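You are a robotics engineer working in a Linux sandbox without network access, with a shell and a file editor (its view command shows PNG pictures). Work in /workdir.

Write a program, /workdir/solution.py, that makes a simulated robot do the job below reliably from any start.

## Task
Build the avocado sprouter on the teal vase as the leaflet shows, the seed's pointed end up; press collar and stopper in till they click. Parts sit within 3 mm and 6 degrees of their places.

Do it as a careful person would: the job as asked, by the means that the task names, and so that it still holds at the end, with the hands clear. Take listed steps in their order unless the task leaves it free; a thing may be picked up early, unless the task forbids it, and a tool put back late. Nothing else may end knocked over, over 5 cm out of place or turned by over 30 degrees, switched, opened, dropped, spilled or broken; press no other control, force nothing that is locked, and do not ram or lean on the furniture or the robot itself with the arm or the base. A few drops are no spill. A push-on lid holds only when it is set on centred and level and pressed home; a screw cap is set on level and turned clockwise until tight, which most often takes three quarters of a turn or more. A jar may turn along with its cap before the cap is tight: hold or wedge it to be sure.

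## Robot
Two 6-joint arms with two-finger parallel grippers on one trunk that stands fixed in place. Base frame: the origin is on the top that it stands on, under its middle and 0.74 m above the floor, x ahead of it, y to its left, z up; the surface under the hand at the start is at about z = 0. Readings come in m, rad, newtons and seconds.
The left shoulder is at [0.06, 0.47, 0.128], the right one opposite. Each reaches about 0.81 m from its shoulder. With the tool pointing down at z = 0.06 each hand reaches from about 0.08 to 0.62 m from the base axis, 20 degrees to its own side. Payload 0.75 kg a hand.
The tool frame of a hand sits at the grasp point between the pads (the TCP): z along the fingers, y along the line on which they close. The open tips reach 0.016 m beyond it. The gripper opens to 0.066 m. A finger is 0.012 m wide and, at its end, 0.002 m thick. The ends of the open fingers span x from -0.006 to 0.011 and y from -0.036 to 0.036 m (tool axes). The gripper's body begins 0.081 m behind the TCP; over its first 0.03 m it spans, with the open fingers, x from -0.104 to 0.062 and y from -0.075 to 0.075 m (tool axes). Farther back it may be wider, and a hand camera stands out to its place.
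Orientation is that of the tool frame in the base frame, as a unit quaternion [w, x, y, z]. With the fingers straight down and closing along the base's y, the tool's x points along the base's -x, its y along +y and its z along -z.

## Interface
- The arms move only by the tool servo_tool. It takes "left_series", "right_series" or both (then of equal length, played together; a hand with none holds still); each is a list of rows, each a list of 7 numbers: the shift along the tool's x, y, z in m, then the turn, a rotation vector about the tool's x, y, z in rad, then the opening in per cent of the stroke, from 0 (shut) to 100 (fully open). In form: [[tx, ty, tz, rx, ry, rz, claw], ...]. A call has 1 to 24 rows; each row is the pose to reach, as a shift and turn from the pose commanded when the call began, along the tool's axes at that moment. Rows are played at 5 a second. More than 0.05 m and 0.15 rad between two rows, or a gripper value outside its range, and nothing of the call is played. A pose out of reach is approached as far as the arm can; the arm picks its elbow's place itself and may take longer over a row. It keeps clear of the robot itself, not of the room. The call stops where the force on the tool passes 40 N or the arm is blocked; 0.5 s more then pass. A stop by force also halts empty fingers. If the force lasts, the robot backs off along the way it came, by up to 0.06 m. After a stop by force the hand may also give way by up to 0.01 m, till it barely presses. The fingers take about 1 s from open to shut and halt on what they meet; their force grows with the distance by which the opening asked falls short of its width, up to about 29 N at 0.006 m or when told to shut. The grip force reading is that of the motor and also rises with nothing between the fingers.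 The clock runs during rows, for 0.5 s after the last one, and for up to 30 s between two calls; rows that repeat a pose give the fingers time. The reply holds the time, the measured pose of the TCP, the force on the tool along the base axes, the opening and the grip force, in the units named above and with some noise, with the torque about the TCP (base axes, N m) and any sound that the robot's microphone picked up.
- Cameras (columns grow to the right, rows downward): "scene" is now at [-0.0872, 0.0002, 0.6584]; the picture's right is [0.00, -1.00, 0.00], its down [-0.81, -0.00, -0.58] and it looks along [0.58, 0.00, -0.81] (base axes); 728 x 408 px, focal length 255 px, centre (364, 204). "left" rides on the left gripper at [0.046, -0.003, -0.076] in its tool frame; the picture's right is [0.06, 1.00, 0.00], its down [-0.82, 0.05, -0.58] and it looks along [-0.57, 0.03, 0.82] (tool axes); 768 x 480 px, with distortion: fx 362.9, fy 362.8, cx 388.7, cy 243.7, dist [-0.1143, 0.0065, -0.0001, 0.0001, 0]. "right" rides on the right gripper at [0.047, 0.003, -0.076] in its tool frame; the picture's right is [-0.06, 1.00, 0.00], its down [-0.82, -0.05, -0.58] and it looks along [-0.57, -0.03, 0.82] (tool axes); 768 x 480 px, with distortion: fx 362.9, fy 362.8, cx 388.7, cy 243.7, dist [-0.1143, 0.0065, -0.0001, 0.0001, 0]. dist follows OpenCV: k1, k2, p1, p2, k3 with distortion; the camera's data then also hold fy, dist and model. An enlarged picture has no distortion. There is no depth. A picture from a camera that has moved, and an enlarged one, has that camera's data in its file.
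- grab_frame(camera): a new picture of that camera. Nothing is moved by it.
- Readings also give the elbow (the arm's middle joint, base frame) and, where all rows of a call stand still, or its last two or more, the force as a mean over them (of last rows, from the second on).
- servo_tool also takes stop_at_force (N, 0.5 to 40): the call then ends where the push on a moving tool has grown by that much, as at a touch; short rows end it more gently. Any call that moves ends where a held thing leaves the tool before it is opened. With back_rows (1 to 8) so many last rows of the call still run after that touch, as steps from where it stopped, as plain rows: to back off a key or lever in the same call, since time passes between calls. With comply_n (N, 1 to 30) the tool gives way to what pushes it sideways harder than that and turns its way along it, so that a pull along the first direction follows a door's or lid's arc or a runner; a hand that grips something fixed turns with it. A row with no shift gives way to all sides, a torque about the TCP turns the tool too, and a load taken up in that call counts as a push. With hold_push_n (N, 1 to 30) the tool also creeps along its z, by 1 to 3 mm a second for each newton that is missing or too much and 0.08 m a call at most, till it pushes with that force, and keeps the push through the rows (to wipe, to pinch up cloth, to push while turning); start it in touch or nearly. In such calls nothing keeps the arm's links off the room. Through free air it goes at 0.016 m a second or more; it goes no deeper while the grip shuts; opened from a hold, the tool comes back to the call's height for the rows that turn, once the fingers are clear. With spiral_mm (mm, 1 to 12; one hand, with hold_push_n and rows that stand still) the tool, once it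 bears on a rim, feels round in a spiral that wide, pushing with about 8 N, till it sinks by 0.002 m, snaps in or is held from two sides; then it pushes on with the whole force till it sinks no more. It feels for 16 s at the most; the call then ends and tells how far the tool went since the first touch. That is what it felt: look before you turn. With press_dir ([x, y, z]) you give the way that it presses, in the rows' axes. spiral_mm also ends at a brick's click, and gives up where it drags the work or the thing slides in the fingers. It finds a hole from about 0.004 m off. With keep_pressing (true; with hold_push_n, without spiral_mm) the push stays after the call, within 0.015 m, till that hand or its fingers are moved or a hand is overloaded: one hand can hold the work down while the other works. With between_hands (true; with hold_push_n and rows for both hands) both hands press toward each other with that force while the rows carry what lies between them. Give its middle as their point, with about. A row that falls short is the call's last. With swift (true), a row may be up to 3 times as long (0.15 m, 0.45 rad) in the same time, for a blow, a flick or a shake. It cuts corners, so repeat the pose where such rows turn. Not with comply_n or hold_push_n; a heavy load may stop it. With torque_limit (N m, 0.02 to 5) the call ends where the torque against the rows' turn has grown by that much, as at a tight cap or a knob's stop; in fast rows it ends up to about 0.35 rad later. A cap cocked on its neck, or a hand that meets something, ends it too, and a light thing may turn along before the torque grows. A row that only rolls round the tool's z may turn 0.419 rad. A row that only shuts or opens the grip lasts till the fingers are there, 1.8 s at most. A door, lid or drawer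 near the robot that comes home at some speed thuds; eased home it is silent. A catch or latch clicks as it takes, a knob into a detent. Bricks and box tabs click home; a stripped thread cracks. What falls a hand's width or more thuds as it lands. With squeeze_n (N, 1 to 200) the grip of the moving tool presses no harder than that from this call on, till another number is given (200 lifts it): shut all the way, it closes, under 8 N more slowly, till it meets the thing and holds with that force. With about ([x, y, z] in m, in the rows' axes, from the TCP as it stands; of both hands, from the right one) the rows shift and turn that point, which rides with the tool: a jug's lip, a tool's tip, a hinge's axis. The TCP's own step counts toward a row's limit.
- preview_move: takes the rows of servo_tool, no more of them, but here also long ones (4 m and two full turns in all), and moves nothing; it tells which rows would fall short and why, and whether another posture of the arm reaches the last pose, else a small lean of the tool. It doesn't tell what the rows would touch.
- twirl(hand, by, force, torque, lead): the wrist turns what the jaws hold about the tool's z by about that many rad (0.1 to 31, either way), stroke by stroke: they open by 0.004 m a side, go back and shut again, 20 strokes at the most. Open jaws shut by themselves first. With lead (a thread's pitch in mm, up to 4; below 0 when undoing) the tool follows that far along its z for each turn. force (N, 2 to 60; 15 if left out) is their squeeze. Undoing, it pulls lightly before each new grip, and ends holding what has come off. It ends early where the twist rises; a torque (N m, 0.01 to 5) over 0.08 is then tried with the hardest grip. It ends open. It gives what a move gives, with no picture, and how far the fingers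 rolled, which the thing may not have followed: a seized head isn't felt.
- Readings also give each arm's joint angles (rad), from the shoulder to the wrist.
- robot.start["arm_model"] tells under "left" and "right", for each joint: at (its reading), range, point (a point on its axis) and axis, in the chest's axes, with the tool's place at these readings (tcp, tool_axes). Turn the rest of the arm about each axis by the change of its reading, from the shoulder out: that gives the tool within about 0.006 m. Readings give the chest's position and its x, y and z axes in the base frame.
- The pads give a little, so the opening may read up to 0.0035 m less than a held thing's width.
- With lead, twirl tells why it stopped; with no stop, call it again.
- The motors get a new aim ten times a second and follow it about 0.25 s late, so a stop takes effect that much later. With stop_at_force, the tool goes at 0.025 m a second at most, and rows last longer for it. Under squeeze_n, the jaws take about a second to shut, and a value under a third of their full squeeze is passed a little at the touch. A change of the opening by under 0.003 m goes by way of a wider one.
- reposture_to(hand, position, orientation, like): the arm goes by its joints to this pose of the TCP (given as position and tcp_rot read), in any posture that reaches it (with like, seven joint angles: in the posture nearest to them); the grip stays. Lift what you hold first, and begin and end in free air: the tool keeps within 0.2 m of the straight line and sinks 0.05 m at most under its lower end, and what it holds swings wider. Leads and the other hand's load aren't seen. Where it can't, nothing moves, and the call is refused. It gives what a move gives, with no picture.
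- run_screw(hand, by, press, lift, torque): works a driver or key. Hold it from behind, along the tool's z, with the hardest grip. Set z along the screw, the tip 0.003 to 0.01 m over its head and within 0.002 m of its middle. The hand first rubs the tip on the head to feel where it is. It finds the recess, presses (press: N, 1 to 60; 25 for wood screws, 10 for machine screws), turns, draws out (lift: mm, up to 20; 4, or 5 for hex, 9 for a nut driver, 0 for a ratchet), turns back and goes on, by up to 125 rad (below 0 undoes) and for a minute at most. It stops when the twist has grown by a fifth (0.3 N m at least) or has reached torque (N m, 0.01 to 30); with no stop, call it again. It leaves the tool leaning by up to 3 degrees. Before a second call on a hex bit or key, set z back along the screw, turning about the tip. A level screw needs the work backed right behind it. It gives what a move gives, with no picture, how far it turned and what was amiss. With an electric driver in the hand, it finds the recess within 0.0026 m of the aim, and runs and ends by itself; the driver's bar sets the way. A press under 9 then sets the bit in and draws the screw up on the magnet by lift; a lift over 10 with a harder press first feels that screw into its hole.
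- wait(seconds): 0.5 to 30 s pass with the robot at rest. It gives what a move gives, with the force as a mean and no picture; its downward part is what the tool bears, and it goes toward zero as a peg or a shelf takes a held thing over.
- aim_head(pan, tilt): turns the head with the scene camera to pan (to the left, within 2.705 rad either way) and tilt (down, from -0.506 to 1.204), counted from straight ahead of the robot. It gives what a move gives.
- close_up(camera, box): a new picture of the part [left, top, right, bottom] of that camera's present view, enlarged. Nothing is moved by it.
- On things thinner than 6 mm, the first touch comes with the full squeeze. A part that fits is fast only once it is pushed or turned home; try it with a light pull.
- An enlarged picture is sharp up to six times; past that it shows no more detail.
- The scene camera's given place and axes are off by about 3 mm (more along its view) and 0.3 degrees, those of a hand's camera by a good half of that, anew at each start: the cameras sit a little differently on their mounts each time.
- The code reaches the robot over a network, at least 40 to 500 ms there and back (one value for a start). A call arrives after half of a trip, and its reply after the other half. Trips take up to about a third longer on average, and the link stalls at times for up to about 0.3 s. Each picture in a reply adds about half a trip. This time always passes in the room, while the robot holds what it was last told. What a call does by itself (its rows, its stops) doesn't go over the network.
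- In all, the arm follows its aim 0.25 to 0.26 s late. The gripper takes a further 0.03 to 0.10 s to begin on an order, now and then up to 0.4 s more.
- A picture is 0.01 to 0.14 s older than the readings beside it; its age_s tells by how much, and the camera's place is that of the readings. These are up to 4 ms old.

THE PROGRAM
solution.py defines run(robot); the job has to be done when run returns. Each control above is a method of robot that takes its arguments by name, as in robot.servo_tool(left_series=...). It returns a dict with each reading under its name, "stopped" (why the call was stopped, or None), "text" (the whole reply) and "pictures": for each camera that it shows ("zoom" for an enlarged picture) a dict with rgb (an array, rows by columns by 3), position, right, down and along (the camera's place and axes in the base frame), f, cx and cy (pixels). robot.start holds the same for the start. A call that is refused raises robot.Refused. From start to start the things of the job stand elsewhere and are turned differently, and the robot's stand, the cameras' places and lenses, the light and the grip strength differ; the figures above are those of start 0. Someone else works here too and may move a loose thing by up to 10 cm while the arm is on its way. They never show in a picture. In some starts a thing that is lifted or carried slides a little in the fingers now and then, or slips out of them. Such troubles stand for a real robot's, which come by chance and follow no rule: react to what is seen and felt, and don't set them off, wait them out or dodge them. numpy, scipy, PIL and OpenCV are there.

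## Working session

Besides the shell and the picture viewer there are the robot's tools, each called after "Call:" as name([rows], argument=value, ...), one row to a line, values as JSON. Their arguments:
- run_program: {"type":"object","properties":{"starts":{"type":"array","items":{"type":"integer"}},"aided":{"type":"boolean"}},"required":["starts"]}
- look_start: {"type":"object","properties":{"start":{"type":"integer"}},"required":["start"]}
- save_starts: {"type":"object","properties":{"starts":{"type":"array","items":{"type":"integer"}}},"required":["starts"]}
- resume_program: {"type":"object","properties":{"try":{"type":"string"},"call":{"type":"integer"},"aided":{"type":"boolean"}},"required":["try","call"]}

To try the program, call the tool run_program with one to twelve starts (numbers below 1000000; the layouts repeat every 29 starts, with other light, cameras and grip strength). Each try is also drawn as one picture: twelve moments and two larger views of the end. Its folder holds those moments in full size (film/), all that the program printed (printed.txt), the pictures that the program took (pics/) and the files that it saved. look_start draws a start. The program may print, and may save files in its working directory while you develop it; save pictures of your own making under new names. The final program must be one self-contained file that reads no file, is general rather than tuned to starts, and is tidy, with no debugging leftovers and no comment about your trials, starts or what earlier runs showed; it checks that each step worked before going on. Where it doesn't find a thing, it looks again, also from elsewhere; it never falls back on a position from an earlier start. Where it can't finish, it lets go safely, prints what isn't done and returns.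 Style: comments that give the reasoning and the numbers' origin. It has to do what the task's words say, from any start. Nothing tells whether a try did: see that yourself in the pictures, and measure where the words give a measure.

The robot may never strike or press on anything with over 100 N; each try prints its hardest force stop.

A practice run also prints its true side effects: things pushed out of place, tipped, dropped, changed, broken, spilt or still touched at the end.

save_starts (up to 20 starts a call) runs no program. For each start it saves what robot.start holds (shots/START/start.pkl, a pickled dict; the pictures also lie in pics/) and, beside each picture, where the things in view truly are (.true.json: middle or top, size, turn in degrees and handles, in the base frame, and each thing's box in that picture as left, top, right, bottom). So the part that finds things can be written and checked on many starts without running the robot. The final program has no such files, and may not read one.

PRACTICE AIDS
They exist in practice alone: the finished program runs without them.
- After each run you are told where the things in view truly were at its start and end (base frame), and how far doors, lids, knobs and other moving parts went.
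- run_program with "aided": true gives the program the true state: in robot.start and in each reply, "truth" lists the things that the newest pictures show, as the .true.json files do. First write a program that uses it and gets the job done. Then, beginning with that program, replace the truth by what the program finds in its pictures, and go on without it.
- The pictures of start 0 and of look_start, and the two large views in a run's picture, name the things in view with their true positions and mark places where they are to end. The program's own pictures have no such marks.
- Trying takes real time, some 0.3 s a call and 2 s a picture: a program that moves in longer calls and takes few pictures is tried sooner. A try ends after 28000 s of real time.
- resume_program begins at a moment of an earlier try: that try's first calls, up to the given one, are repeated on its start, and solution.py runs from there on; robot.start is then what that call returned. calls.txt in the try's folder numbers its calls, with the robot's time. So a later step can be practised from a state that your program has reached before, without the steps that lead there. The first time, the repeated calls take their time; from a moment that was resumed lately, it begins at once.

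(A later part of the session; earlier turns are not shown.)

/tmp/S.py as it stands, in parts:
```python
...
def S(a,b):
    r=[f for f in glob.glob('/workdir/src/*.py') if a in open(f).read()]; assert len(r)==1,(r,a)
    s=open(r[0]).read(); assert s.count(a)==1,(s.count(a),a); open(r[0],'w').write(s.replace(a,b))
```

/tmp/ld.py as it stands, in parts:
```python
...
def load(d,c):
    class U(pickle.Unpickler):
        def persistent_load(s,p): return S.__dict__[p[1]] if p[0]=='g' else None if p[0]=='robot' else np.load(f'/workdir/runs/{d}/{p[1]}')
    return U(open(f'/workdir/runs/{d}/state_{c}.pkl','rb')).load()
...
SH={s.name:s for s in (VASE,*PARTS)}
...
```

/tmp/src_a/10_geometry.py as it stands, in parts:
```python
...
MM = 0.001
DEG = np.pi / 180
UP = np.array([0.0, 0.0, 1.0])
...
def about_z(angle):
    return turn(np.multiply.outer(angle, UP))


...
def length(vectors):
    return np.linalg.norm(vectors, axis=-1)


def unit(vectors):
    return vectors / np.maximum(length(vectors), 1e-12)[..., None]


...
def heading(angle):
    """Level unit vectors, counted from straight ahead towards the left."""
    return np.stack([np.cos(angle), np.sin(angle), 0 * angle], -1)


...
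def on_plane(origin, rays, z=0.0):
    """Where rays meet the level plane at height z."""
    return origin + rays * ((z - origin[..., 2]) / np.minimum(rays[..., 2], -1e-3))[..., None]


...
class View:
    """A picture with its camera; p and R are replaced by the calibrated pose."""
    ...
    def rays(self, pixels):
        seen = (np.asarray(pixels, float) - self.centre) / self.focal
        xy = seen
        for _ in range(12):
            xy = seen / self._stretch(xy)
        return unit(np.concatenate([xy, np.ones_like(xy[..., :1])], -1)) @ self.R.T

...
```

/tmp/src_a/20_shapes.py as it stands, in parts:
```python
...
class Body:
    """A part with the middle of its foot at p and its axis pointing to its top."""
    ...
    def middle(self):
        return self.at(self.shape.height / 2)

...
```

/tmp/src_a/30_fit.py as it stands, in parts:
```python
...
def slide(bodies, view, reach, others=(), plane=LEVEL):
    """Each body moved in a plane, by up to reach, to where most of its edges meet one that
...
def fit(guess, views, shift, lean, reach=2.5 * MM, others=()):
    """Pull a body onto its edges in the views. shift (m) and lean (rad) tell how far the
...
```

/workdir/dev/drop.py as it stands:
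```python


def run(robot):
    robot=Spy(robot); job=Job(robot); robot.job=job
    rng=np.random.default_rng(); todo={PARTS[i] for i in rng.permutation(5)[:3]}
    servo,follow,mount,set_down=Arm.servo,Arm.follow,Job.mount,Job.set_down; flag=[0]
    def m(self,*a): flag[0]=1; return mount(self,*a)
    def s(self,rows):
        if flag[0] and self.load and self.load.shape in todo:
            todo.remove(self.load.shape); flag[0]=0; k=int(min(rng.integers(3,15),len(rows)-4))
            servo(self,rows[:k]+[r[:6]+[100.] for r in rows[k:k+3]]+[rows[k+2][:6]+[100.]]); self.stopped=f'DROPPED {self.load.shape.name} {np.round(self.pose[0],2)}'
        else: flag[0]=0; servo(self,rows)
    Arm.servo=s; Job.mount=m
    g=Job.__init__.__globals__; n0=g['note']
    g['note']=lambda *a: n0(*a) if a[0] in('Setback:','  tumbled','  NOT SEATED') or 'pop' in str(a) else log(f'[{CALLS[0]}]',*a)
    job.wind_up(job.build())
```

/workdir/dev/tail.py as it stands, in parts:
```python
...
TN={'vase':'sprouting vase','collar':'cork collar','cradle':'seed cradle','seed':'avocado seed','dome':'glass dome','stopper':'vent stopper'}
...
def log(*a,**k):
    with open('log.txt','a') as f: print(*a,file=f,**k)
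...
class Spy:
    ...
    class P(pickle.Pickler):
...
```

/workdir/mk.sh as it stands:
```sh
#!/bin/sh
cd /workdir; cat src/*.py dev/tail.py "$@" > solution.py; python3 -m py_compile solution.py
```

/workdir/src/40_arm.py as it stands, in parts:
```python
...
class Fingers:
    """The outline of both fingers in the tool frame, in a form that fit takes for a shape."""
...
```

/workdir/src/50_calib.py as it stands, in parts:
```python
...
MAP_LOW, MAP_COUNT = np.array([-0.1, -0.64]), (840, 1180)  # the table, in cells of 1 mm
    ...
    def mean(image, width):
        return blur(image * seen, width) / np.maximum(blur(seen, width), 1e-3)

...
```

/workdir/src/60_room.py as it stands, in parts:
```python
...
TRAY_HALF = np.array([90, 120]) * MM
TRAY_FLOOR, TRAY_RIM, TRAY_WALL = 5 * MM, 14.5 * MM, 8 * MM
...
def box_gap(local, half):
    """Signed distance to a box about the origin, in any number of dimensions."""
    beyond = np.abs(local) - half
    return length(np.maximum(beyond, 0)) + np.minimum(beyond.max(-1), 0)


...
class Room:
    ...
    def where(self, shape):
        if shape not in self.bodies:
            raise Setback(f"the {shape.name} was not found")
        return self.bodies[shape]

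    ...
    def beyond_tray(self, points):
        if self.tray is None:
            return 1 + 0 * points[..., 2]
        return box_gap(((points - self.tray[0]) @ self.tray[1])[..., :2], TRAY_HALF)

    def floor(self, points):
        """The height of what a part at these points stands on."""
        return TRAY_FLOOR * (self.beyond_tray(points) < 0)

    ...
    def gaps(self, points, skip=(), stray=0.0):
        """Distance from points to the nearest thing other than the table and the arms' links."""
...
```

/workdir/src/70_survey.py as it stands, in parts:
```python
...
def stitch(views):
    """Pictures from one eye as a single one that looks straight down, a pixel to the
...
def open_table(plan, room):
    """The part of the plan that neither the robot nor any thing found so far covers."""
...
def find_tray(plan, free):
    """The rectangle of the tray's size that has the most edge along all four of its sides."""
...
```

```bash
cd /workdir && sed -n 116,173p src/10_geometry.py; cat > /tmp/tr3.py <<'E'
exec(open('/tmp/ld.py').read())
import json,re,os
def pic(f):
    d=json.load(open(f+'.json')); d['rgb']=cv2.imread(f+'.png')[...,::-1].copy(); return d
out=[]
for d in sorted(glob.glob('runs/072*')+glob.glob('runs/070*')+glob.glob('runs/069*')+glob.glob('runs/067*')+glob.glob('runs/068*')):
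    n=int(d.split('start')[1]); T={t['name']:t for t in json.load(open(f'shots/{n%29}/pics/000_scene.true.json'))['things']}
    plan=stitch([View(pic(f'{d}/pics/{i:03d}_zoom')) for i in range(6,12)])
    job=load(d[5:],min(int(re.findall(r'state_(\d+)',f)[0]) for f in glob.glob(d+'/state_*.pkl')))
    room=job.room; room.bodies={}
    free=open_table(plan,room); tray=find_tray(plan,free)
    A=[];B=[];bodies=[]
    for f in sorted(glob.glob(d+'/dbg_01?_find.pkl')):
        b=pickle.load(open(f,'rb'))[1][0]
        if b[3]>0.6 and TN[b[0]] in T:
            bb=Body(SH[b[0]],*b[1:]); bodies.append(bb); t=np.array(T[TN[b[0]]]['centre'])
            if length(bb.middle-t)<0.02: A.append(t[0]+1j*t[1]); B.append(bb.middle[0]+1j*bb.middle[1])
    A=np.array(A);B=np.array(B); k=np.linalg.lstsq(np.c_[A,np.ones(len(A))],B,rcond=None)[0]
    t=T['sprouter parts tray']; c=k[0]*(t['centre'][0]+1j*t['centre'][1])+k[1]
    true=np.array([c.real,c.imag,0])
    print(d,np.round((tray[0]-true)*1e3,1),t['yaw'],t['size'],round(np.degrees(np.angle(k[0])),2),np.round(np.abs(k[0]*A+k[1]-B).max()*1e3,1))
    plan.rgb=np.uint8(plan.rgb); del plan.cells, plan.log; plan.open=np.uint8(plan.open)
    out.append((d,plan.__dict__,free,tray,true,[(b.shape.name,b.p,b.axis) for b in bodies]))
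pickle.dump(out,open('/tmp/trays.pkl','wb'))
E
python3 /tmp/tr3.py
```

```text
class View:
    """A picture with its camera; p and R are replaced by the calibrated pose."""

    def __init__(self, picture):
        self.rgb = picture["rgb"]
        self.log = np.log(self.rgb.astype(np.float32) + 12)  # the offset tames grain in the dark
        self.p = np.array(picture["position"], float)
        axes = np.array([picture[key] for key in ("right", "down", "along")]).T
        self.R = Rotation.from_matrix(axes).as_matrix()
        self.focal = np.array([picture["f"], picture.get("fy", picture["f"])])
        self.centre = np.array([picture["cx"], picture["cy"]]) - 0.5
        self.radial = np.array(picture.get("dist", np.zeros(5)))[[0, 1, 4]]
        self.size = np.array(self.rgb.shape[1::-1])
        # 1 where the picture can be used: off its border and not behind the fingers.
        self.open = np.zeros(self.rgb.shape[:2], np.float32)
        self.open[3:-3, 3:-3] = 1

    def _stretch(self, xy):
        # The lens polynomial folds back far outside the picture, hence the cap.
        r2 = np.minimum((xy * xy).sum(-1, keepdims=True), 3.0)
        return 1 + r2 * (self.radial[0] + r2 * (self.radial[1] + r2 * self.radial[2]))

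    def project(self, points, pose=None):
        p, R = pose or (self.p, self.R)
        local = (points - p) @ R
        xy = local[..., :2] / np.maximum(local[..., 2:], 1e-3)
        if self.radial.any():
            xy = xy * self._stretch(xy)
        return xy * self.focal + self.centre

    def rays(self, pixels):
        seen = (np.asarray(pixels, float) - self.centre) / self.focal
        xy = seen
        for _ in range(12):
            xy = seen / self._stretch(xy)
        return unit(np.concatenate([xy, np.ones_like(xy[..., :1])], -1)) @ self.R.T

    def scale(self, point):
        """Pixels per metre at a point."""
        return self.focal[0] / max((point - self.p) @ self.R[:, 2], 0.02)

    def narrowed(self, point, share):
        """The same picture, for a thing at this point that has only this share of its width."""
        view = copy(self)
        view.focal = self.focal * [share, 1]
        view.centre = self.centre + self.project(point) - view.project(point)
        return view

    def shows(self, points):
        if not len(points):
            return np.zeros(0, bool)
        return sample(self.open, self.project(points[None]))[0] > 0.99

    def covered(self, points):
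        """The pixels inside the outline of a cloud of points."""
        pixels = np.clip(self.project(np.reshape(points, (-1, 3))), -5000, 5000)
        mask = np.zeros(self.open.shape, np.uint8)
        return cv2.fillConvexPoly(mask, cv2.convexHull(np.int32(pixels.round())), 1) > 0Traceback (most recent call last):
  File "/tmp/tr3.py", line 8, in <module>
    plan=stitch([View(pic(f'{d}/pics/{i:03d}_zoom')) for i in range(6,12)])
                      ~~~^^^^^^^^^^^^^^^^^^^^^^^^^^
  File "/tmp/tr3.py", line 4, in pic
    d=json.load(open(f+'.json')); d['rgb']=cv2.imread(f+'.png')[...,::-1].copy(); return d
                ~~~~^^^^^^^^^^^
FileNotFoundError: [Errno 2] No such file or directory: 'runs/067_start260/pics/006_zoom.json'
```

```bash
cd /workdir && df -h . | tail -1; for r in 062 067 068 069 070 071 072; do echo $r $(ls runs/${r}_*/pics/006_zoom.json 2>/dev/null | wc -l); done; sed -i "s/^    n=int(d.split/    if not os.path.exists(d+'\/pics\/006_zoom.json'): continue\n    n=int(d.split/; s/glob.glob('runs\/067\*')/glob.glob('runs\/071*')/" /tmp/tr3.py; python3 /tmp/tr3.py
```

```text
/dev/vda        252G   28G   54G  34% /
062 3
067 5
068 3
069 6
070 5
071 7
072 2
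runs/068_start263 [-0.3  0.6  0. ] -90.0 [0.24, 0.18, 0.014] -0.13 1.1
runs/068_start272 [ 3.4 -2.4  0. ] -90.0 [0.24, 0.18, 0.014] 0.42 0.9
runs/068_start274 [-0.  -2.4  0. ] -90.0 [0.24, 0.18, 0.014] 0.45 1.4
runs/069_start274 [-0.1 -2.3  0. ] -90.0 [0.24, 0.18, 0.014] 0.45 1.4
runs/069_start277 [-0.2  0.5  0. ] -90.0 [0.24, 0.18, 0.014] -0.31 0.6
runs/069_start281 [ 3.6 -2.8  0. ] -90.0 [0.24, 0.18, 0.014] 0.27 1.8
runs/069_start282 [ 4.1 -2.9  0. ] -90.0 [0.24, 0.18, 0.014] 0.26 1.5
runs/069_start284 [ 0.9 -2.5  0. ] -90.0 [0.24, 0.18, 0.014] 0.26 0.7
runs/069_start286 [ 0.4 -2.8  0. ] -90.0 [0.24, 0.18, 0.014] 0.25 0.7
runs/070_start287 [2.8 0.7 0. ] -90.0 [0.24, 0.18, 0.014] -0.08 1.4
runs/070_start290 [ 3.9 -2.4  0. ] -90.0 [0.24, 0.18, 0.014] 0.33 1.1
runs/070_start291 [ 3.8 -6.   0. ] -90.0 [0.24, 0.18, 0.014] -0.0 1.1
runs/070_start294 [4.  1.2 0. ] -90.0 [0.24, 0.18, 0.014] -0.11 0.7
runs/070_start298 [ 4.1 -2.   0. ] -90.0 [0.24, 0.18, 0.014] -0.08 0.6
runs/071_start0 [ 4.5 -3.4  0. ] -90.0 [0.24, 0.18, 0.014] 0.26 1.3
runs/071_start2 [-0.6  0.6  0. ] -90.0 [0.24, 0.18, 0.014] 0.09 1.2
runs/071_start21 [4.4 1.1 0. ] -90.0 [0.24, 0.18, 0.014] 0.35 1.1
runs/071_start26 [-0.3  2.1  0. ] -90.0 [0.24, 0.18, 0.014] -0.05 1.2
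runs/071_start3 [ 2.5 -2.1  0. ] -90.0 [0.24, 0.18, 0.014] -0.19 1.5
runs/071_start7 [ 3.6 -3.3  0. ] -90.0 [0.24, 0.18, 0.014] 0.27 1.8
runs/071_start9 [0. 1. 0.] -90.0 [0.24, 0.18, 0.014] 0.3 0.8
runs/072_start3 [ 2.5 -2.1  0. ] -90.0 [0.24, 0.18, 0.014] -0.19 1.5
runs/072_start7 [ 3.5 -3.3  0. ] -90.0 [0.24, 0.18, 0.014] 0.27 1.8
```

```bash
cd /workdir && cat > /tmp/tr4.py <<'E'
exec(open('/tmp/ld.py').read())
class Rim:
    height=0.0
    def __init__(s,R,wall,top): s.R,s.wall,s.top=R,wall,top
    def edges(s,eye):
        out=np.repeat(heading(np.arange(4)*np.pi/2),40,0); along=np.cross(UP,out)
        foot=((out+along*np.tile(np.linspace(-.85,.85,40),4)[:,None])*[*TRAY_HALF,0])@s.R.T; out,along=out@s.R.T,along@s.R.T
        near=(((eye-foot)*out).sum(1)>0)[:,None]
        points=np.r_[foot+UP*np.where(near,0,s.top),foot-out*s.wall+UP*np.where(near,s.top,TRAY_FLOOR)]
        return points,unit(np.cross(np.r_[along,along],eye-points))
    hides=staticmethod(Fingers.hides)
D=pickle.load(open('/tmp/trays.pkl','rb'))
for wall,top in ((3.5,13.5),(4,13),(4,14),(5,13),(3,14)):
  E=[]
  for d,pd,free,tray,true,bs in D:
    v=View.__new__(View); v.__dict__.update(pd); v.open=np.float32(free); v.log=np.log(v.rgb.astype(np.float32)+12)
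    b,=slide([Body(Rim(tray[1],wall*MM,top*MM),tray[0])],v,8*MM)
    b=fit(b,[v],np.array([2,2,0])*MM,0,1.5*MM)
    E.append([*(b.p-true)[:2]*1e3,b.score])
  E=np.array(E); print(wall,top,E.mean(0).round(2),E.std(0).round(2),np.abs(E).max(0).round(1))
  if wall==4 and top==13: print(E.round(1).T)
E
python3 /tmp/tr4.py
```

```text
3.5 13.5 [ 1.89 -0.26  0.59] [3.89 1.2  0.05] [8.  2.5 0.7]
4 13 [ 0.65 -0.37  0.58] [3.45 1.3  0.07] [5.9 2.6 0.7]
[[-0.7 -0.9 -4.6 -4.7 -4.5 -0.9 -0.7 -0.8 -1.3 -0.4  5.4  0.2  5.8  5.7  5.5 -0.8 -0.4  5.  -1.   5.9  4.9 -1.  -0.8]
 [-2.1 -0.4  0.4  0.4 -2.4  0.9  0.3  0.4  0.2 -2.  -2.1  2.6 -2.2 -0.7 -0.1  0.5 -2.3 -1.8  0.4  0.1  0.7  0.4  0.2]
 [ 0.5  0.7  0.6  0.6  0.6  0.7  0.5  0.6  0.6  0.6  0.6  0.6  0.6  0.5  0.4  0.7  0.6  0.6  0.7  0.4  0.5  0.7  0.5]]
4 14 [ 2.31 -0.01  0.54] [4.31 1.4  0.07] [7.7 2.9 0.7]
5 13 [2.08 0.61 0.54] [3.78 0.78 0.07] [6.8 1.3 0.7]
3 14 [ 1.67 -0.48  0.6 ] [4.07 1.06 0.08] [7.5 2.4 0.8]
```

```bash
cd /workdir && cat /tmp/S.py; python3 - <<'E'
exec(open('/tmp/S.py').read())
S("""            column, row = cv2.invertAffineTransform(warp) @ [*at, 1]
            middle = np.r_[MAP_LOW + (2 * np.array([row, column]) + 0.5) * MM, 0]
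            best = (score, (middle, about_z(-angle * DEG)))
""","""            # On average, the edges that show best are at the height of the tray's floor.
            ray = plan.rays(2 * cv2.invertAffineTransform(warp) @ [*at, 1] + 0.5)
            best = (score, (on_plane(plan.p, ray, TRAY_FLOOR) * [1, 1, 0], about_z(-angle * DEG)))
""")
S("TRAY_FLOOR, TRAY_RIM, TRAY_WALL = 5 * MM, 14.5 * MM, 8 * MM","TRAY_FLOOR, TRAY_RIM, TRAY_WALL = 5 * MM, 14.5 * MM, 4 * MM")
S("""        across_rim = np.stack([self.beyond_tray(points) + TRAY_WALL / 2, points[..., 2]], -1)
        gaps.append(box_gap(across_rim, [TRAY_WALL / 2, TRAY_RIM]))
""","""        # The tray is found to within some 2.5 mm, and its wall counts that much thicker each way.
        across_rim = np.stack([self.beyond_tray(points) + TRAY_WALL / 2, points[..., 2]], -1)
        gaps.append(box_gap(across_rim, [TRAY_WALL / 2 + 2.5 * MM, TRAY_RIM]))
""")
E
./mk.sh dev/drop.py; python3 /tmp/tr3.py | cut -c1-45
```

```text
import glob
def S(a,b):
    r=[f for f in glob.glob('/workdir/src/*.py') if a in open(f).read()]; assert len(r)==1,(r,a)
    s=open(r[0]).read(); assert s.count(a)==1,(s.count(a),a); open(r[0],'w').write(s.replace(a,b))
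runs/068_start263 [-2.8  2.3  0. ] -90.0 [0.2
runs/068_start272 [ 0.8 -1.   0. ] -90.0 [0.2
runs/068_start274 [-2.5 -1.   0. ] -90.0 [0.2
runs/069_start274 [-2.5 -1.   0. ] -90.0 [0.2
runs/069_start277 [-2.6  2.2  0. ] -90.0 [0.2
runs/069_start281 [ 0.3 -1.4  0. ] -90.0 [0.2
runs/069_start282 [ 0.8 -1.5  0. ] -90.0 [0.2
runs/069_start284 [-2.4 -1.2  0. ] -90.0 [0.2
runs/069_start286 [-2.8 -1.4  0. ] -90.0 [0.2
runs/070_start287 [-0.5  2.   0. ] -90.0 [0.2
runs/070_start290 [ 0.6 -1.1  0. ] -90.0 [0.2
runs/070_start291 [ 1.  -4.3  0. ] -90.0 [0.2
runs/070_start294 [0.7 2.5 0. ] -90.0 [0.24, 
runs/070_start298 [ 0.9 -0.7  0. ] -90.0 [0.2
runs/071_start0 [ 1.3 -2.1  0. ] -90.0 [0.24,
runs/071_start2 [-3.1  2.3  0. ] -90.0 [0.24,
runs/071_start21 [1.2 2.4 0. ] -90.0 [0.24, 0
runs/071_start26 [-3.5  3.3  0. ] -90.0 [0.24
runs/071_start3 [-0.8 -0.7  0. ] -90.0 [0.24,
runs/071_start7 [ 0.3 -2.   0. ] -90.0 [0.24,
runs/071_start9 [-3.2  2.3  0. ] -90.0 [0.24,
runs/072_start3 [-0.8 -0.7  0. ] -90.0 [0.24,
runs/072_start7 [ 0.2 -1.9  0. ] -90.0 [0.24,
```

Call:
run_program(starts=[0,2,6,9,12,14,21,26])

```text
start 0: the program ran to its end; ended at 843 s after 487 calls; force stops 0; side effects: none; picture: runs/073_start0/film.png
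truly, at the start (base frame, m): sprouting vase middle [0.332, 0.074, 0.056], turned 119.0 degrees; seed cradle middle [0.438, -0.219, 0.01], turned 23.0 degrees; avocado seed middle [0.149, -0.231, 0.022], turned 28.0 degrees; glass dome middle [0.244, -0.322, 0.042], turned -26.0 degrees; cork collar middle [0.215, 0.005, 0.011], turned 158.0 degrees; vent stopper middle [0.2, -0.082, 0.013], turned -94.0 degrees; sprouter parts tray middle [0.322, -0.17, 0.007], turned -90.0 degrees; sprouter leaflet middle [0.592, -0.034, 0.133], turned -86.0 degrees
truly, at the end (base frame, m): sprouting vase middle [0.331, 0.074, 0.056], turned 119.0 degrees; seed cradle middle [0.331, 0.075, 0.126], turned 110.0 degrees; avocado seed middle [0.331, 0.074, 0.145], turned 81.0 degrees; glass dome middle [0.33, 0.075, 0.167], turned 34.0 degrees; cork collar middle [0.331, 0.074, 0.115], turned 173.0 degrees; vent stopper middle [0.265, 0.12, 0.013], turned 150.0 degrees
[111] Setback: the right arm was stopped: DROPPED cradle [ 0.43 -0.1   0.15]
[131] Setback: the cradle is no longer where it was
[204] Setback: the right arm was stopped: DROPPED seed [ 0.2  -0.06  0.18]
[384] Setback: the left arm was stopped: DROPPED stopper [0.22 0.07 0.28]
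[400] Setback: the stopper is no longer where it was
[409] Setback: no hold serves for the next part where it is
[427]   NOT SEATED stopper
[431] Setback: the stopper is no longer where it was
[449] Setback: the stopper is not on the vase
[459] Setback: no hold serves for the next part where it is
[466] Setback: no hold serves for the next part where it is
[473] Setback: no hold serves for the next part where it is
[480] Setback: no hold serves for the next part where it is
[487] Setback: no hold serves for the next part where it is
Not done: the stopper is not in its place; last setback: no hold serves for the next part where it is

start 2: the program ran to its end; ended at 973 s after 457 calls; force stops 0; side effects: none; picture: runs/073_start2/film.png
truly, at the start (base frame, m): sprouting vase middle [0.204, 0.077, 0.056], turned 73.0 degrees; seed cradle middle [0.184, -0.033, 0.01], turned -63.0 degrees; avocado seed middle [0.417, -0.289, 0.022], turned 138.0 degrees; glass dome middle [0.246, -0.398, 0.042], turned 156.0 degrees; cork collar middle [0.257, -0.22, 0.016], turned 124.0 degrees; vent stopper middle [0.101, -0.18, 0.012], turned -116.0 degrees; sprouter parts tray middle [0.222, -0.22, 0.007], turned -90.0 degrees; sprouter leaflet middle [0.504, 0.031, 0.133], turned -93.0 degrees
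truly, at the end (base frame, m): sprouting vase middle [0.204, 0.077, 0.056], turned 73.0 degrees; seed cradle middle [0.205, 0.078, 0.126], turned -61.0 degrees; avocado seed middle [0.205, 0.077, 0.145], turned 6.0 degrees; glass dome middle [0.204, 0.078, 0.167], turned -43.0 degrees; cork collar middle [0.204, 0.077, 0.115], turned 152.0 degrees; vent stopper middle [0.204, 0.078, 0.211], turned 46.0 degrees
[111] Setback: the fingers did not close on the cradle
[184] Setback: the right arm was stopped: DROPPED seed [ 0.31 -0.05  0.19]
[295] Setback: the right arm was stopped: DROPPED dome [ 0.31 -0.26  0.23]
[398] Setback: the right arm was stopped: DROPPED stopper [ 0.15 -0.1   0.2 ]
The sprouter is built.

start 6: the program ran to its end; ended at 1225 s after 543 calls; force stops 0; side effects: none; picture: runs/073_start6/film.png
truly, at the start (base frame, m): sprouting vase middle [0.248, 0.066, 0.056], turned 78.0 degrees; seed cradle middle [0.111, -0.137, 0.011], turned -168.0 degrees; avocado seed middle [0.256, -0.267, 0.027], turned 90.0 degrees; glass dome middle [0.119, 0.019, 0.042], turned 131.0 degrees; cork collar middle [0.383, -0.219, 0.011], turned 93.0 degrees; vent stopper middle [0.103, -0.227, 0.013], turned -89.0 degrees; sprouter leaflet middle [0.483, 0.117, 0.133], turned -98.0 degrees; sprouter parts tray middle [0.222, -0.17, 0.007], turned -90.0 degrees
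truly, at the end (base frame, m): sprouting vase middle [0.248, 0.066, 0.056], turned 78.0 degrees; seed cradle middle [0.248, 0.066, 0.126], turned 151.0 degrees; avocado seed middle [0.248, 0.067, 0.145], turned 60.0 degrees; glass dome middle [0.248, 0.066, 0.167], turned -86.0 degrees; cork collar middle [0.248, 0.066, 0.115], turned 122.0 degrees; vent stopper middle [0.248, 0.066, 0.211], turned 157.0 degrees
[121] Setback: the right arm was stopped: DROPPED cradle [0.2  0.01 0.2 ]
[132]   tumbled cradle 0.54 0.9 [-0.    0.41  0.91] | mine [211.7 -31.5  14.1] 24.5
[272] Setback: the left arm was stopped: DROPPED dome [0.22 0.06 0.27]
[423] Setback: the left arm was stopped: DROPPED stopper [0.18 0.03 0.28]
The sprouter is built.

start 9: the program ran to its end; ended at 1011 s after 474 calls; force stops 0; side effects: none; picture: runs/073_start9/film.png
truly, at the start (base frame, m): sprouting vase middle [0.319, 0.089, 0.056], turned -104.0 degrees; seed cradle middle [0.33, -0.311, 0.011], turned 60.0 degrees; avocado seed middle [0.421, 0.052, 0.022], turned 95.0 degrees; glass dome middle [0.269, -0.083, 0.047], turned 48.0 degrees; cork collar middle [0.207, -0.181, 0.013], turned -5.0 degrees; vent stopper middle [0.376, -0.142, 0.017], turned 102.0 degrees; sprouter parts tray middle [0.322, -0.17, 0.007], turned -90.0 degrees; sprouter leaflet middle [0.597, 0.001, 0.133], turned -91.0 degrees
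truly, at the end (base frame, m): sprouting vase middle [0.319, 0.089, 0.056], turned -104.0 degrees; seed cradle middle [0.319, 0.089, 0.126], turned 60.0 degrees; avocado seed middle [0.32, 0.088, 0.145], turned 83.0 degrees; glass dome middle [0.319, 0.088, 0.167], turned 62.0 degrees; cork collar middle [0.319, 0.089, 0.115], turned 60.0 degrees; vent stopper middle [0.319, 0.088, 0.211], turned -150.0 degrees
[125] Setback: the right arm was stopped: DROPPED cradle [0.35 0.04 0.18]
[204] Setback: the left arm was stopped: DROPPED seed [0.32 0.08 0.19]
[225]   NOT SEATED seed
[414] Setback: the left arm was stopped: DROPPED stopper [0.18 0.   0.24]
[469]    heard snap, pop stopped None
The sprouter is built.

start 12: the program ran to its end; ended at 1755 s after 704 calls; force stops 0; side effects: none; picture: runs/073_start12/film.png
truly, at the start (base frame, m): sprouting vase middle [0.297, 0.06, 0.056], turned 36.0 degrees; seed cradle middle [0.177, 0.006, 0.01], turned 160.0 degrees; avocado seed middle [0.256, -0.259, 0.027], turned -116.0 degrees; glass dome middle [0.255, -0.083, 0.047], turned 131.0 degrees; cork collar middle [0.165, -0.087, 0.016], turned 173.0 degrees; vent stopper middle [0.119, -0.216, 0.012], turned 90.0 degrees; sprouter leaflet middle [0.502, 0.065, 0.133], turned -93.0 degrees; sprouter parts tray middle [0.222, -0.17, 0.007], turned -90.0 degrees
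truly, at the end (base frame, m): sprouting vase middle [0.297, 0.06, 0.056], turned 36.0 degrees; seed cradle middle [0.296, 0.059, 0.126], turned 178.0 degrees; avocado seed middle [0.294, 0.057, 0.145], turned -78.0 degrees; glass dome middle [0.282, 0.043, 0.169], turned 147.0 degrees; cork collar middle [0.297, 0.06, 0.115], turned 31.0 degrees; vent stopper middle [0.119, -0.216, 0.012], turned 90.0 degrees
[78] Setback: the left arm was stopped: DROPPED collar [0.29 0.05 0.18]
[188] Setback: the right arm was stopped: DROPPED seed [ 0.31 -0.11  0.21]
[336] Setback: the left arm was stopped: DROPPED dome [0.29 0.07 0.26]
[372] Setback: the dome is no longer where it was
[406] Setback: the dome is no longer where it was
[440] Setback: the dome is no longer where it was
[474] Setback: the dome is no longer where it was
[508] Setback: the dome is no longer where it was
[542] Setback: the dome is no longer where it was
[576] Setback: the dome is no longer where it was
[608] Setback: no hold serves for the next part where it is
[640] Setback: no hold serves for the next part where it is
[672] Setback: no hold serves for the next part where it is
[704] Setback: no hold serves for the next part where it is
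Not done: the dome is not in its place; the stopper is not in its place; last setback: no hold serves for the next part where it is

start 14: the program ran to its end; ended at 1141 s after 560 calls; force stops 0; side effects: none; picture: runs/073_start14/film.png
truly, at the start (base frame, m): sprouting vase middle [0.287, 0.084, 0.056], turned 162.0 degrees; seed cradle middle [0.146, -0.09, 0.01], turned -89.0 degrees; avocado seed middle [0.232, -0.338, 0.022], turned -133.0 degrees; glass dome middle [0.405, -0.011, 0.042], turned 152.0 degrees; cork collar middle [0.434, -0.096, 0.011], turned 87.0 degrees; vent stopper middle [0.22, -0.192, 0.012], turned 180.0 degrees; sprouter parts tray middle [0.322, -0.17, 0.007], turned -78.0 degrees; sprouter leaflet middle [0.598, 0.06, 0.133], turned -88.0 degrees
truly, at the end (base frame, m): sprouting vase middle [0.226, 0.133, 0.056], turned 164.0 degrees; seed cradle middle [0.226, 0.133, 0.126], turned -56.0 degrees; avocado seed middle [0.227, 0.134, 0.145], turned 169.0 degrees; glass dome middle [0.227, 0.132, 0.167], turned -76.0 degrees; cork collar middle [0.226, 0.133, 0.115], turned 134.0 degrees; vent stopper middle [0.227, 0.132, 0.211], turned -160.0 degrees
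[55] Setback: the vase is no longer where it was
[140] Setback: the left arm was stopped: DROPPED cradle [0.23 0.12 0.17]
[265] Setback: the left arm was stopped: DROPPED dome [0.33 0.05 0.26]
[285] Setback: the dome is no longer where it was
[300]   tumbled dome 0.45 0.65 [ 0.93 -0.11 -0.35] | mine [173.7  31.7  28.6] 110.5
[426] Setback: the left arm was stopped: DROPPED stopper [ 0.14 -0.    0.21]
The sprouter is built.

start 21: the program ran to its end; ended at 1086 s after 504 calls; force stops 0; side effects: none; picture: runs/073_start21/film.png
truly, at the start (base frame, m): sprouting vase middle [0.287, 0.048, 0.056], turned 90.0 degrees; seed cradle middle [0.16, -0.125, 0.01], turned -170.0 degrees; avocado seed middle [0.43, -0.056, 0.022], turned 112.0 degrees; glass dome middle [0.371, -0.197, 0.047], turned -109.0 degrees; cork collar middle [0.356, -0.118, 0.016], turned -90.0 degrees; vent stopper middle [0.238, -0.324, 0.012], turned -118.0 degrees; sprouter parts tray middle [0.322, -0.17, 0.007], turned -90.0 degrees; sprouter leaflet middle [0.609, 0.109, 0.133], turned -91.0 degrees
truly, at the end (base frame, m): sprouting vase middle [0.287, 0.048, 0.056], turned 90.0 degrees; seed cradle middle [0.287, 0.047, 0.126], turned 166.0 degrees; avocado seed middle [0.287, 0.048, 0.145], turned 157.0 degrees; glass dome middle [0.287, 0.046, 0.167], turned -79.0 degrees; cork collar middle [0.287, 0.048, 0.115], turned -61.0 degrees; vent stopper middle [0.287, 0.046, 0.211], turned 179.0 degrees
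[72] Setback: the right arm was stopped: DROPPED collar [ 0.34 -0.04  0.19]
[168] Setback: the left arm was stopped: DROPPED cradle [0.29 0.04 0.17]
[344] Setback: the right arm was stopped: DROPPED stopper [ 0.33 -0.05  0.25]
[371] Setback: the fingers did not close on the stopper
The sprouter is built.

start 26: the program ran to its end; ended at 959 s after 432 calls; force stops 0; side effects: none; picture: runs/073_start26/film.png
truly, at the start (base frame, m): sprouting vase middle [0.291, 0.147, 0.056], turned -89.0 degrees; seed cradle middle [0.354, 0.033, 0.01], turned -140.0 degrees; avocado seed middle [0.177, -0.077, 0.022], turned 93.0 degrees; glass dome middle [0.258, 0.031, 0.042], turned 139.0 degrees; cork collar middle [0.447, -0.126, 0.011], turned 179.0 degrees; vent stopper middle [0.331, -0.192, 0.017], turned -119.0 degrees; sprouter parts tray middle [0.322, -0.17, 0.007], turned -90.0 degrees; sprouter leaflet middle [0.602, 0.028, 0.133], turned -92.0 degrees
truly, at the end (base frame, m): sprouting vase middle [0.291, 0.147, 0.056], turned -89.0 degrees; seed cradle middle [0.302, 0.131, 0.135], turned -152.0 degrees; avocado seed middle [0.177, -0.077, 0.022], turned 93.0 degrees; glass dome middle [0.258, 0.031, 0.042], turned 139.0 degrees; cork collar middle [0.291, 0.147, 0.115], turned -53.0 degrees; vent stopper middle [0.331, -0.192, 0.017], turned -119.0 degrees
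[108] Setback: the left arm was stopped: DROPPED collar [0.18 0.03 0.17]
[196] Setback: the left arm was stopped: DROPPED cradle [0.29 0.14 0.18]
[216] Setback: the cradle is no longer where it was
[239] Setback: the cradle is no longer where it was
[263] Setback: the cradle is no longer where it was
[283] Setback: the cradle is no longer where it was
[306] Setback: the cradle is no longer where it was
[330] Setback: the cradle is no longer where it was
[354] Setback: the cradle is no longer where it was
[373] Setback: the cradle is no longer where it was
[392] Setback: the cradle is no longer where it was
[411] Setback: the cradle is no longer where it was
[430] Setback: the cradle is no longer where it was
Not done: the cradle is not in its place; the seed is not in its place; the dome is not in its place; the stopper is not in its place; last setback: the cradle is no longer where it was
```

```bash
cd /workdir; F='^     q\|nudge\|confirm\|route\|lower'; grep -v "$F" runs/073_start0/log.txt | awk '/DROPPED stopper/{f=1} f' | cut -c1-150 | grep -v 'vase\|^tray' | head -80; echo ======; grep -v "$F" runs/073_start12/log.txt | awk '/DROPPED dome/{f=1} f' | cut -c1-150 | head -50
```

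```text
[384] Setback: the left arm was stopped: DROPPED stopper [0.22 0.07 0.28]
      refit 0.56 0.73
      refit 0.4 0.67
  perched? stopper 0.73
  direct 1.38
[394] stopper left 1.38 pitch 6 [0.333 0.07  0.199]
      refit 0.23 0.34
[400] Setback: the stopper is no longer where it was
      refit 0.56 0.74
      refit 0.43 0.69
  perched? stopper 0.74
  direct inf
[409] Setback: no hold serves for the next part where it is
      refit 0.56 0.73
      refit 0.42 0.67
  perched? stopper 0.72
  direct 1.58
[417] stopper left 1.58 pitch 3 [0.334 0.071 0.199]
learn left 0.92 47 moved [ 0.1  0.  -0. ] [ 0.01 -0.05  0.01] rms 0.21 0.42
      refit 0.5 0.59
  seat dome [332.7  69.8  -0.2] 0.59 [-0.7  0.3  0. ] 0.71 | mine [331.1  70.8 166.8] 0.1
      refit 0.21 0.36
  set [ 0.9 -9.4  1.2] [  0.8 -51.3] 0.46 | mine [332.   61.4 211.9] 63.5
[427]   NOT SEATED stopper
  standoff [  5.8 -14.3   0.7] [ 0.01 -0.9   0.45] 0.46 | mine [332.   61.4 211.9] 63.5
      refit 0.18 0.34
[431] Setback: the stopper is no longer where it was
      refit 0.56 0.73
      refit 0.51 0.64
  perched? stopper 0.76
  direct 1.59
[439] stopper left 1.59 pitch 3 [0.334 0.07  0.199]
learn left 0.92 47 moved [ 0.   0.1 -0. ] [ 0.01 -0.01  0.  ] rms 0.19 0.42
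      refit 0.54 0.6
  seat dome [333.1  70.   -0.7] 0.54 [-0.8  0.3  0.1] 0.69 | mine [331.6  70.6 166.3] 0.1
      refit 0.23 0.36
  set [-3.9  3.8 -3.1] [ 17.8 -15.3] 0.05 | mine [327.7  74.4 207.1] 24.2
      refit 0.58 0.74
      refit 0.43 0.71
  perched? stopper 0.75
  direct inf
[459] Setback: no hold serves for the next part where it is
      refit 0.56 0.73
      refit 0.42 0.72
  perched? stopper 0.76
  direct inf
[466] Setback: no hold serves for the next part where it is
      refit 0.59 0.74
      refit 0.42 0.66
  perched? stopper 0.73
  direct inf
[473] Setback: no hold serves for the next part where it is
      refit 0.57 0.74
      refit 0.42 0.71
  perched? stopper 0.73
  direct inf
[480] Setback: no hold serves for the next part where it is
      refit 0.57 0.72
      refit 0.43 0.71
  perched? stopper 0.74
  direct inf
[487] Setback: no hold serves for the next part where it is
======
[336] Setback: the left arm was stopped: DROPPED dome [0.29 0.07 0.26]
tray 0.067
  spot vase 0.54
    vase [0.75]
    vase [0.46]
  found vase [0.02 0.   1.  ] | mine [291.8  60.5  56. ] 1.4
      refit 0.62 0.74
      refit 0.26 0.42
  perched? dome 0.4
  spot stopper 0.75
    stopper [0.94, 0.6, 0.43, 0.45, 0.45, 0.46]
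  found stopper [ 0. -0.  1.] | mine [ 116.4 -214.8   11.4] 0.2
  spot dome 0.01
  spot dome 0.7
    dome [0.09, 0.06, 0.15, 0.09, 0.1, 0.17]
    any way [0.23, 0.24, 0.29, 0.29]
  spot dome 0.15
    dome [0.11, 0.15, 0.18, 0.17, 0.27, 0.16]
    any way [0.33, 0.33, 0.4, 0.45]
  spot dome 0.1
    dome [0.1, 0.05, 0.1, 0.11, 0.11, 0.17]
    any way [0.17, 0.19, 0.23, 0.3]
  spot dome 0.92
    dome [0.19, 0.08, 0.23, 0.11, 0.21, 0.14]
    any way [0.21, 0.34, 0.36, 0.38]
  spot dome 0.81
    dome [0.08, 0.06, 0.1, 0.19, 0.16, 0.08]
    any way [0.29, 0.36, 0.36, 0.38]
  spot dome 0.38
    dome [0.09, 0.05, 0.12, 0.19, 0.29, 0.24]
    any way [0.15, 0.18, 0.26, 0.29]
  spot dome 0.41
    dome [0.14, 0.21, 0.54, 0.43, 0.44, 0.53]
    any way [0.51, 0.53, 0.62, 0.63]
  found dome [-1.    0.05 -0.04] | mine [ 435.3 -130.7   27.7] 92.2
      refit 0.17 0.28
[372] Setback: the dome is no longer where it was
tray 0.067
  spot vase 0.54
    vase [0.74]
    vase [0.48]
  found vase [0.02 0.   1.  ] | mine [291.8  60.5  56. ] 1.4
      refit 0.6 0.8
      refit 0.25 0.43
  perched? dome 0.41
  spot stopper 0.74
    stopper [0.94, 0.59, 0.43, 0.45, 0.46, 0.45]
  found stopper [ 0. -0.  1.] | mine [ 116.5 -214.8   11.4] 0.2
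  spot dome 0.01
  spot dome 0.71
```

```bash
cd /workdir && F='^     q\|nudge\|confirm\|route\|lower'; grep -v "$F" runs/073_start26/log.txt | awk '/DROPPED cradle/{f=1} f' | cut -c1-150 | head -36; ls runs/073_start0/*.jpg | tail -28 | sed 's#.*/##' | tr '\n' ' '; echo; ls runs/073_start12/dbg_3[3-7]*.jpg | sed 's#.*/##' | tr '\n' ' '; echo; ls runs/073_start26/dbg_2[01]*.jpg | sed 's#.*/##' | tr '\n' ' '
```

```text
[196] Setback: the left arm was stopped: DROPPED cradle [0.29 0.14 0.18]
tray 0.07
  spot vase 0.57
    vase [0.7]
    vase [0.51]
  found vase [0.03 0.01 1.  ] | mine [286.4 146.   56. ] 1.8
      refit 0.58 0.66
      refit 0.25 0.44
  perched? cradle 0.49
  spot cradle 0.56
    cradle [0.39, 0.36, 0.47, 0.47, 0.49, 0.48]
    any way [0.48, 0.49, 0.52, 0.56]
  found cradle [0.95 0.32 0.05] | mine [394.4 162.   23.8] 87.1
  spot stopper 0.75
    stopper [0.91, 0.65, 0.48, 0.39, 0.34, 0.35]
  found stopper [ 0.01 -0.    1.  ] | mine [ 329.4 -192.3   16.4] 0.4
  spot seed 0.7
    seed [0.98, 0.52, 0.38, 0.34, 0.38]
  found seed [-0.01  0.    1.  ] | mine [174.8 -78.3  22.1] 0.6
  spot dome 0.79
    dome [0.79, 0.29, 0.28, 0.32, 0.23, 0.24]
  found dome [-0.01 -0.    1.  ] | mine [255.6  30.7  41.5] 0.3
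  direct 30.37
[210] cradle left 5.28 pitch -23 [0.4  0.02 0.  ]
      refit 0.02 0.02
[216] Setback: the cradle is no longer where it was
tray 0.07
  spot vase 0.57
    vase [0.7]
    vase [0.55]
  found vase [0.03 0.01 1.  ] | mine [286.4 146.   56. ] 1.8
      refit 0.61 0.66
      refit 0.27 0.42
  perched? cradle 0.28
  spot cradle 0.56
    cradle [0.37, 0.34, 0.42, 0.49, 0.43, 0.52]
dbg_313_load.jpg dbg_316_load.jpg dbg_316_seat.jpg dbg_320_load.jpg dbg_320_seat.jpg dbg_329_seat.jpg dbg_329_set.jpg dbg_341_standoff.jpg dbg_350_load.jpg dbg_357_load.jpg dbg_376_standoff.jpg dbg_383_load.jpg dbg_393_find.jpg dbg_400_gone_look_at.jpg dbg_400_gone_zoom_on.jpg dbg_408_find.jpg dbg_416_find.jpg dbg_427_seat.jpg dbg_427_set.jpg dbg_431_gone_zoom_on.jpg dbg_438_find.jpg dbg_449_seat.jpg dbg_449_set.jpg dbg_458_find.jpg dbg_466_find.jpg dbg_473_find.jpg dbg_480_find.jpg dbg_487_find.jpg 
dbg_335_load.jpg dbg_345_find.jpg dbg_346_find.jpg dbg_351_find.jpg dbg_353_find.jpg dbg_355_find.jpg dbg_360_find.jpg dbg_362_find.jpg dbg_364_find.jpg dbg_369_find.jpg dbg_372_gone_zoom_on.jpg dbg_379_find.jpg 
dbg_205_find.jpg dbg_206_find.jpg dbg_207_find.jpg dbg_208_find.jpg dbg_209_find.jpg dbg_216_gone_look_at.jpg dbg_216_gone_zoom_on.jpg 
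```

```bash
cd /workdir && cat > /tmp/m.py <<'E'
import cv2,numpy as np,sys
ims=[]
for f in sys.argv[1:]:
    im=cv2.imread('/workdir/runs/'+f); s=min(450/im.shape[1],450/im.shape[0]); im=cv2.resize(im,None,fx=s,fy=s,interpolation=cv2.INTER_AREA)
    o=np.zeros((450,450,3),np.uint8); o[:im.shape[0],:im.shape[1]]=im[:450,:450]; ims.append(o)
n=3
while len(ims)%n: ims.append(0*ims[0])
cv2.imwrite('/tmp/a.png',np.vstack([np.hstack(ims[i:i+n]) for i in range(0,len(ims),n)]))
E
python3 /tmp/m.py 073_start0/dbg_400_gone_zoom_on.jpg 073_start0/dbg_393_find.jpg 073_start0/dbg_427_set.jpg 073_start12/dbg_345_find.jpg 073_start12/dbg_369_find.jpg 073_start26/dbg_205_find.jpg
```

```text
(no output)
```

View /tmp/a.png

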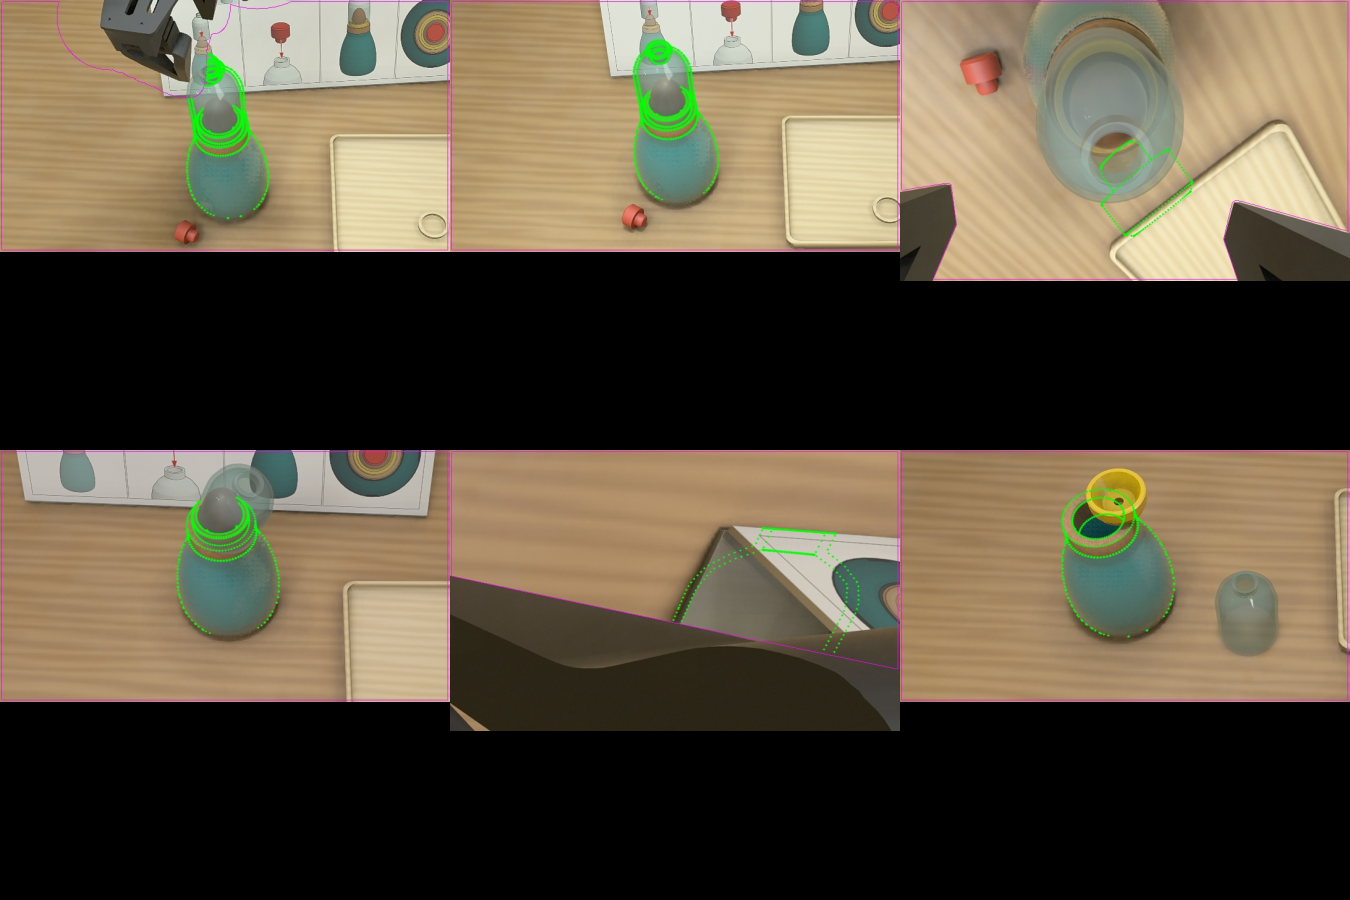

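```bash
cd /workdir && python3 - <<'E'
import glob,re,collections,numpy as np
S=collections.defaultdict(list); P=collections.defaultdict(list); Q=collections.defaultdict(list)
for f in sorted(glob.glob('runs/0[5-7]*/log.txt')):
    L=open(f).read().split('\n'); first=True; last=None; cur=None
    for l in L:
        if 'Setback' in l: first=False
        m=re.match(r'    (\w+) \[(.*)\]$',l)
        if m and m[1] in('cradle','stopper','seed','dome','collar'): last=max(eval(m[2]))
        m=re.match(r'  found (\w+)',l)
        if m and m[1]!='vase' and first: S[m[1]].append((last,f[5:-8]))
        m=re.match(r'  perched\? (\w+) (.*)',l)
        if m: P[m[1]].append((float(m[2]),f[5:-8]))
        m=re.match(r'  peck (\w+) [\d.]',l)
        if m: cur=m[1]
        m=re.match(r'  set \[.*\] \[.*\] ([\d.]+) \|',l)
        if m: Q[cur].append((float(m[1]),f[5:-8]))
for k,v in S.items(): print('start',k,len(v),np.percentile([a for a,_ in v],[5,25,50]).round(2),sorted(v)[:5])
for k,v in P.items(): print('perch',k,len(v),np.percentile([a for a,_ in v],[25,50,75]).round(2),sorted({b:a for a,b in sorted(v)}.items(),key=lambda x:-x[1])[:5])
for k,v in Q.items(): print('set',k,len(v),np.percentile([a for a,_ in v],[5,25,50]).round(2),sorted(v)[:4])
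E
```

```text
start cradle 135 [0.82 0.87 0.9 ] [(0.73, '061_start197'), (0.75, '067_start268'), (0.78, '061_start195'), (0.78, '064_start241'), (0.79, '054_start158')]
start stopper 135 [0.83 0.9  0.95] [(0.8, '063_start218'), (0.81, '069_start280'), (0.82, '057_start184'), (0.82, '063_start213'), (0.82, '064_start242')]
start seed 135 [0.79 0.88 0.94] [(0.62, '061_start195'), (0.67, '061_start197'), (0.75, '059_start1005'), (0.76, '054_start143'), (0.76, '063_start222')]
start dome 135 [0.62 0.66 0.7 ] [(0.47, '063_start218'), (0.56, '061_start195'), (0.58, '069_start280'), (0.61, '057_start178'), (0.61, '061_start197')]
start collar 135 [0.8  0.88 0.92] [(0.71, '061_start195'), (0.73, '061_start197'), (0.75, '061_start202'), (0.77, '069_start283'), (0.78, '063_start219')]
perch collar 162 [0.28 0.39 0.48] [('073_start21', 0.61), ('069_start282', 0.61), ('071_start21', 0.61), ('070_start296', 0.6), ('063_start224', 0.6)]
perch cradle 65 [0.24 0.35 0.45] [('057_start174', 0.83), ('072_start3', 0.62), ('073_start21', 0.6), ('073_start2', 0.57), ('073_start26', 0.49)]
perch stopper 37 [0.26 0.34 0.53] [('073_start0', 0.76), ('073_start9', 0.53), ('067_start270', 0.5), ('069_start285', 0.44), ('064_start254', 0.41)]
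perch dome 23 [0.21 0.39 0.4 ] [('059_start60', 0.76), ('073_start12', 0.41), ('061_start202', 0.3), ('067_start261', 0.3), ('073_start6', 0.3)]
perch seed 20 [0.  0.2 0.5] [('073_start9', 0.97), ('060_start60', 0.84), ('066_start234', 0.51), ('073_start2', 0.5), ('064_start242', 0.37)]
set collar 126 [0.8  0.86 0.88] [(0.76, '070_start293'), (0.76, '070_start297'), (0.77, '064_start239'), (0.78, '072_start3')]
set cradle 121 [0.87 0.9  0.92] [(0.79, '073_start2'), (0.83, '057_start183'), (0.83, '064_start241'), (0.85, '063_start207')]
set seed 122 [0.88 0.96 0.98] [(0.79, '064_start241'), (0.81, '067_start270'), (0.87, '059_start187'), (0.87, '061_start199')]
set dome 124 [0.64 0.69 0.72] [(0.05, '073_start0'), (0.46, '073_start0'), (0.58, '057_start175'), (0.59, '063_start218')]
set stopper 120 [0.71 0.8  0.85] [(0.64, '064_start245'), (0.67, '067_start260'), (0.69, '059_start191'), (0.69, '061_start202')]
set None 4 [0.24 0.28 0.51] [(0.23, '060_start60'), (0.3, '060_start60'), (0.72, '060_start60'), (0.94, '060_start60')]
```

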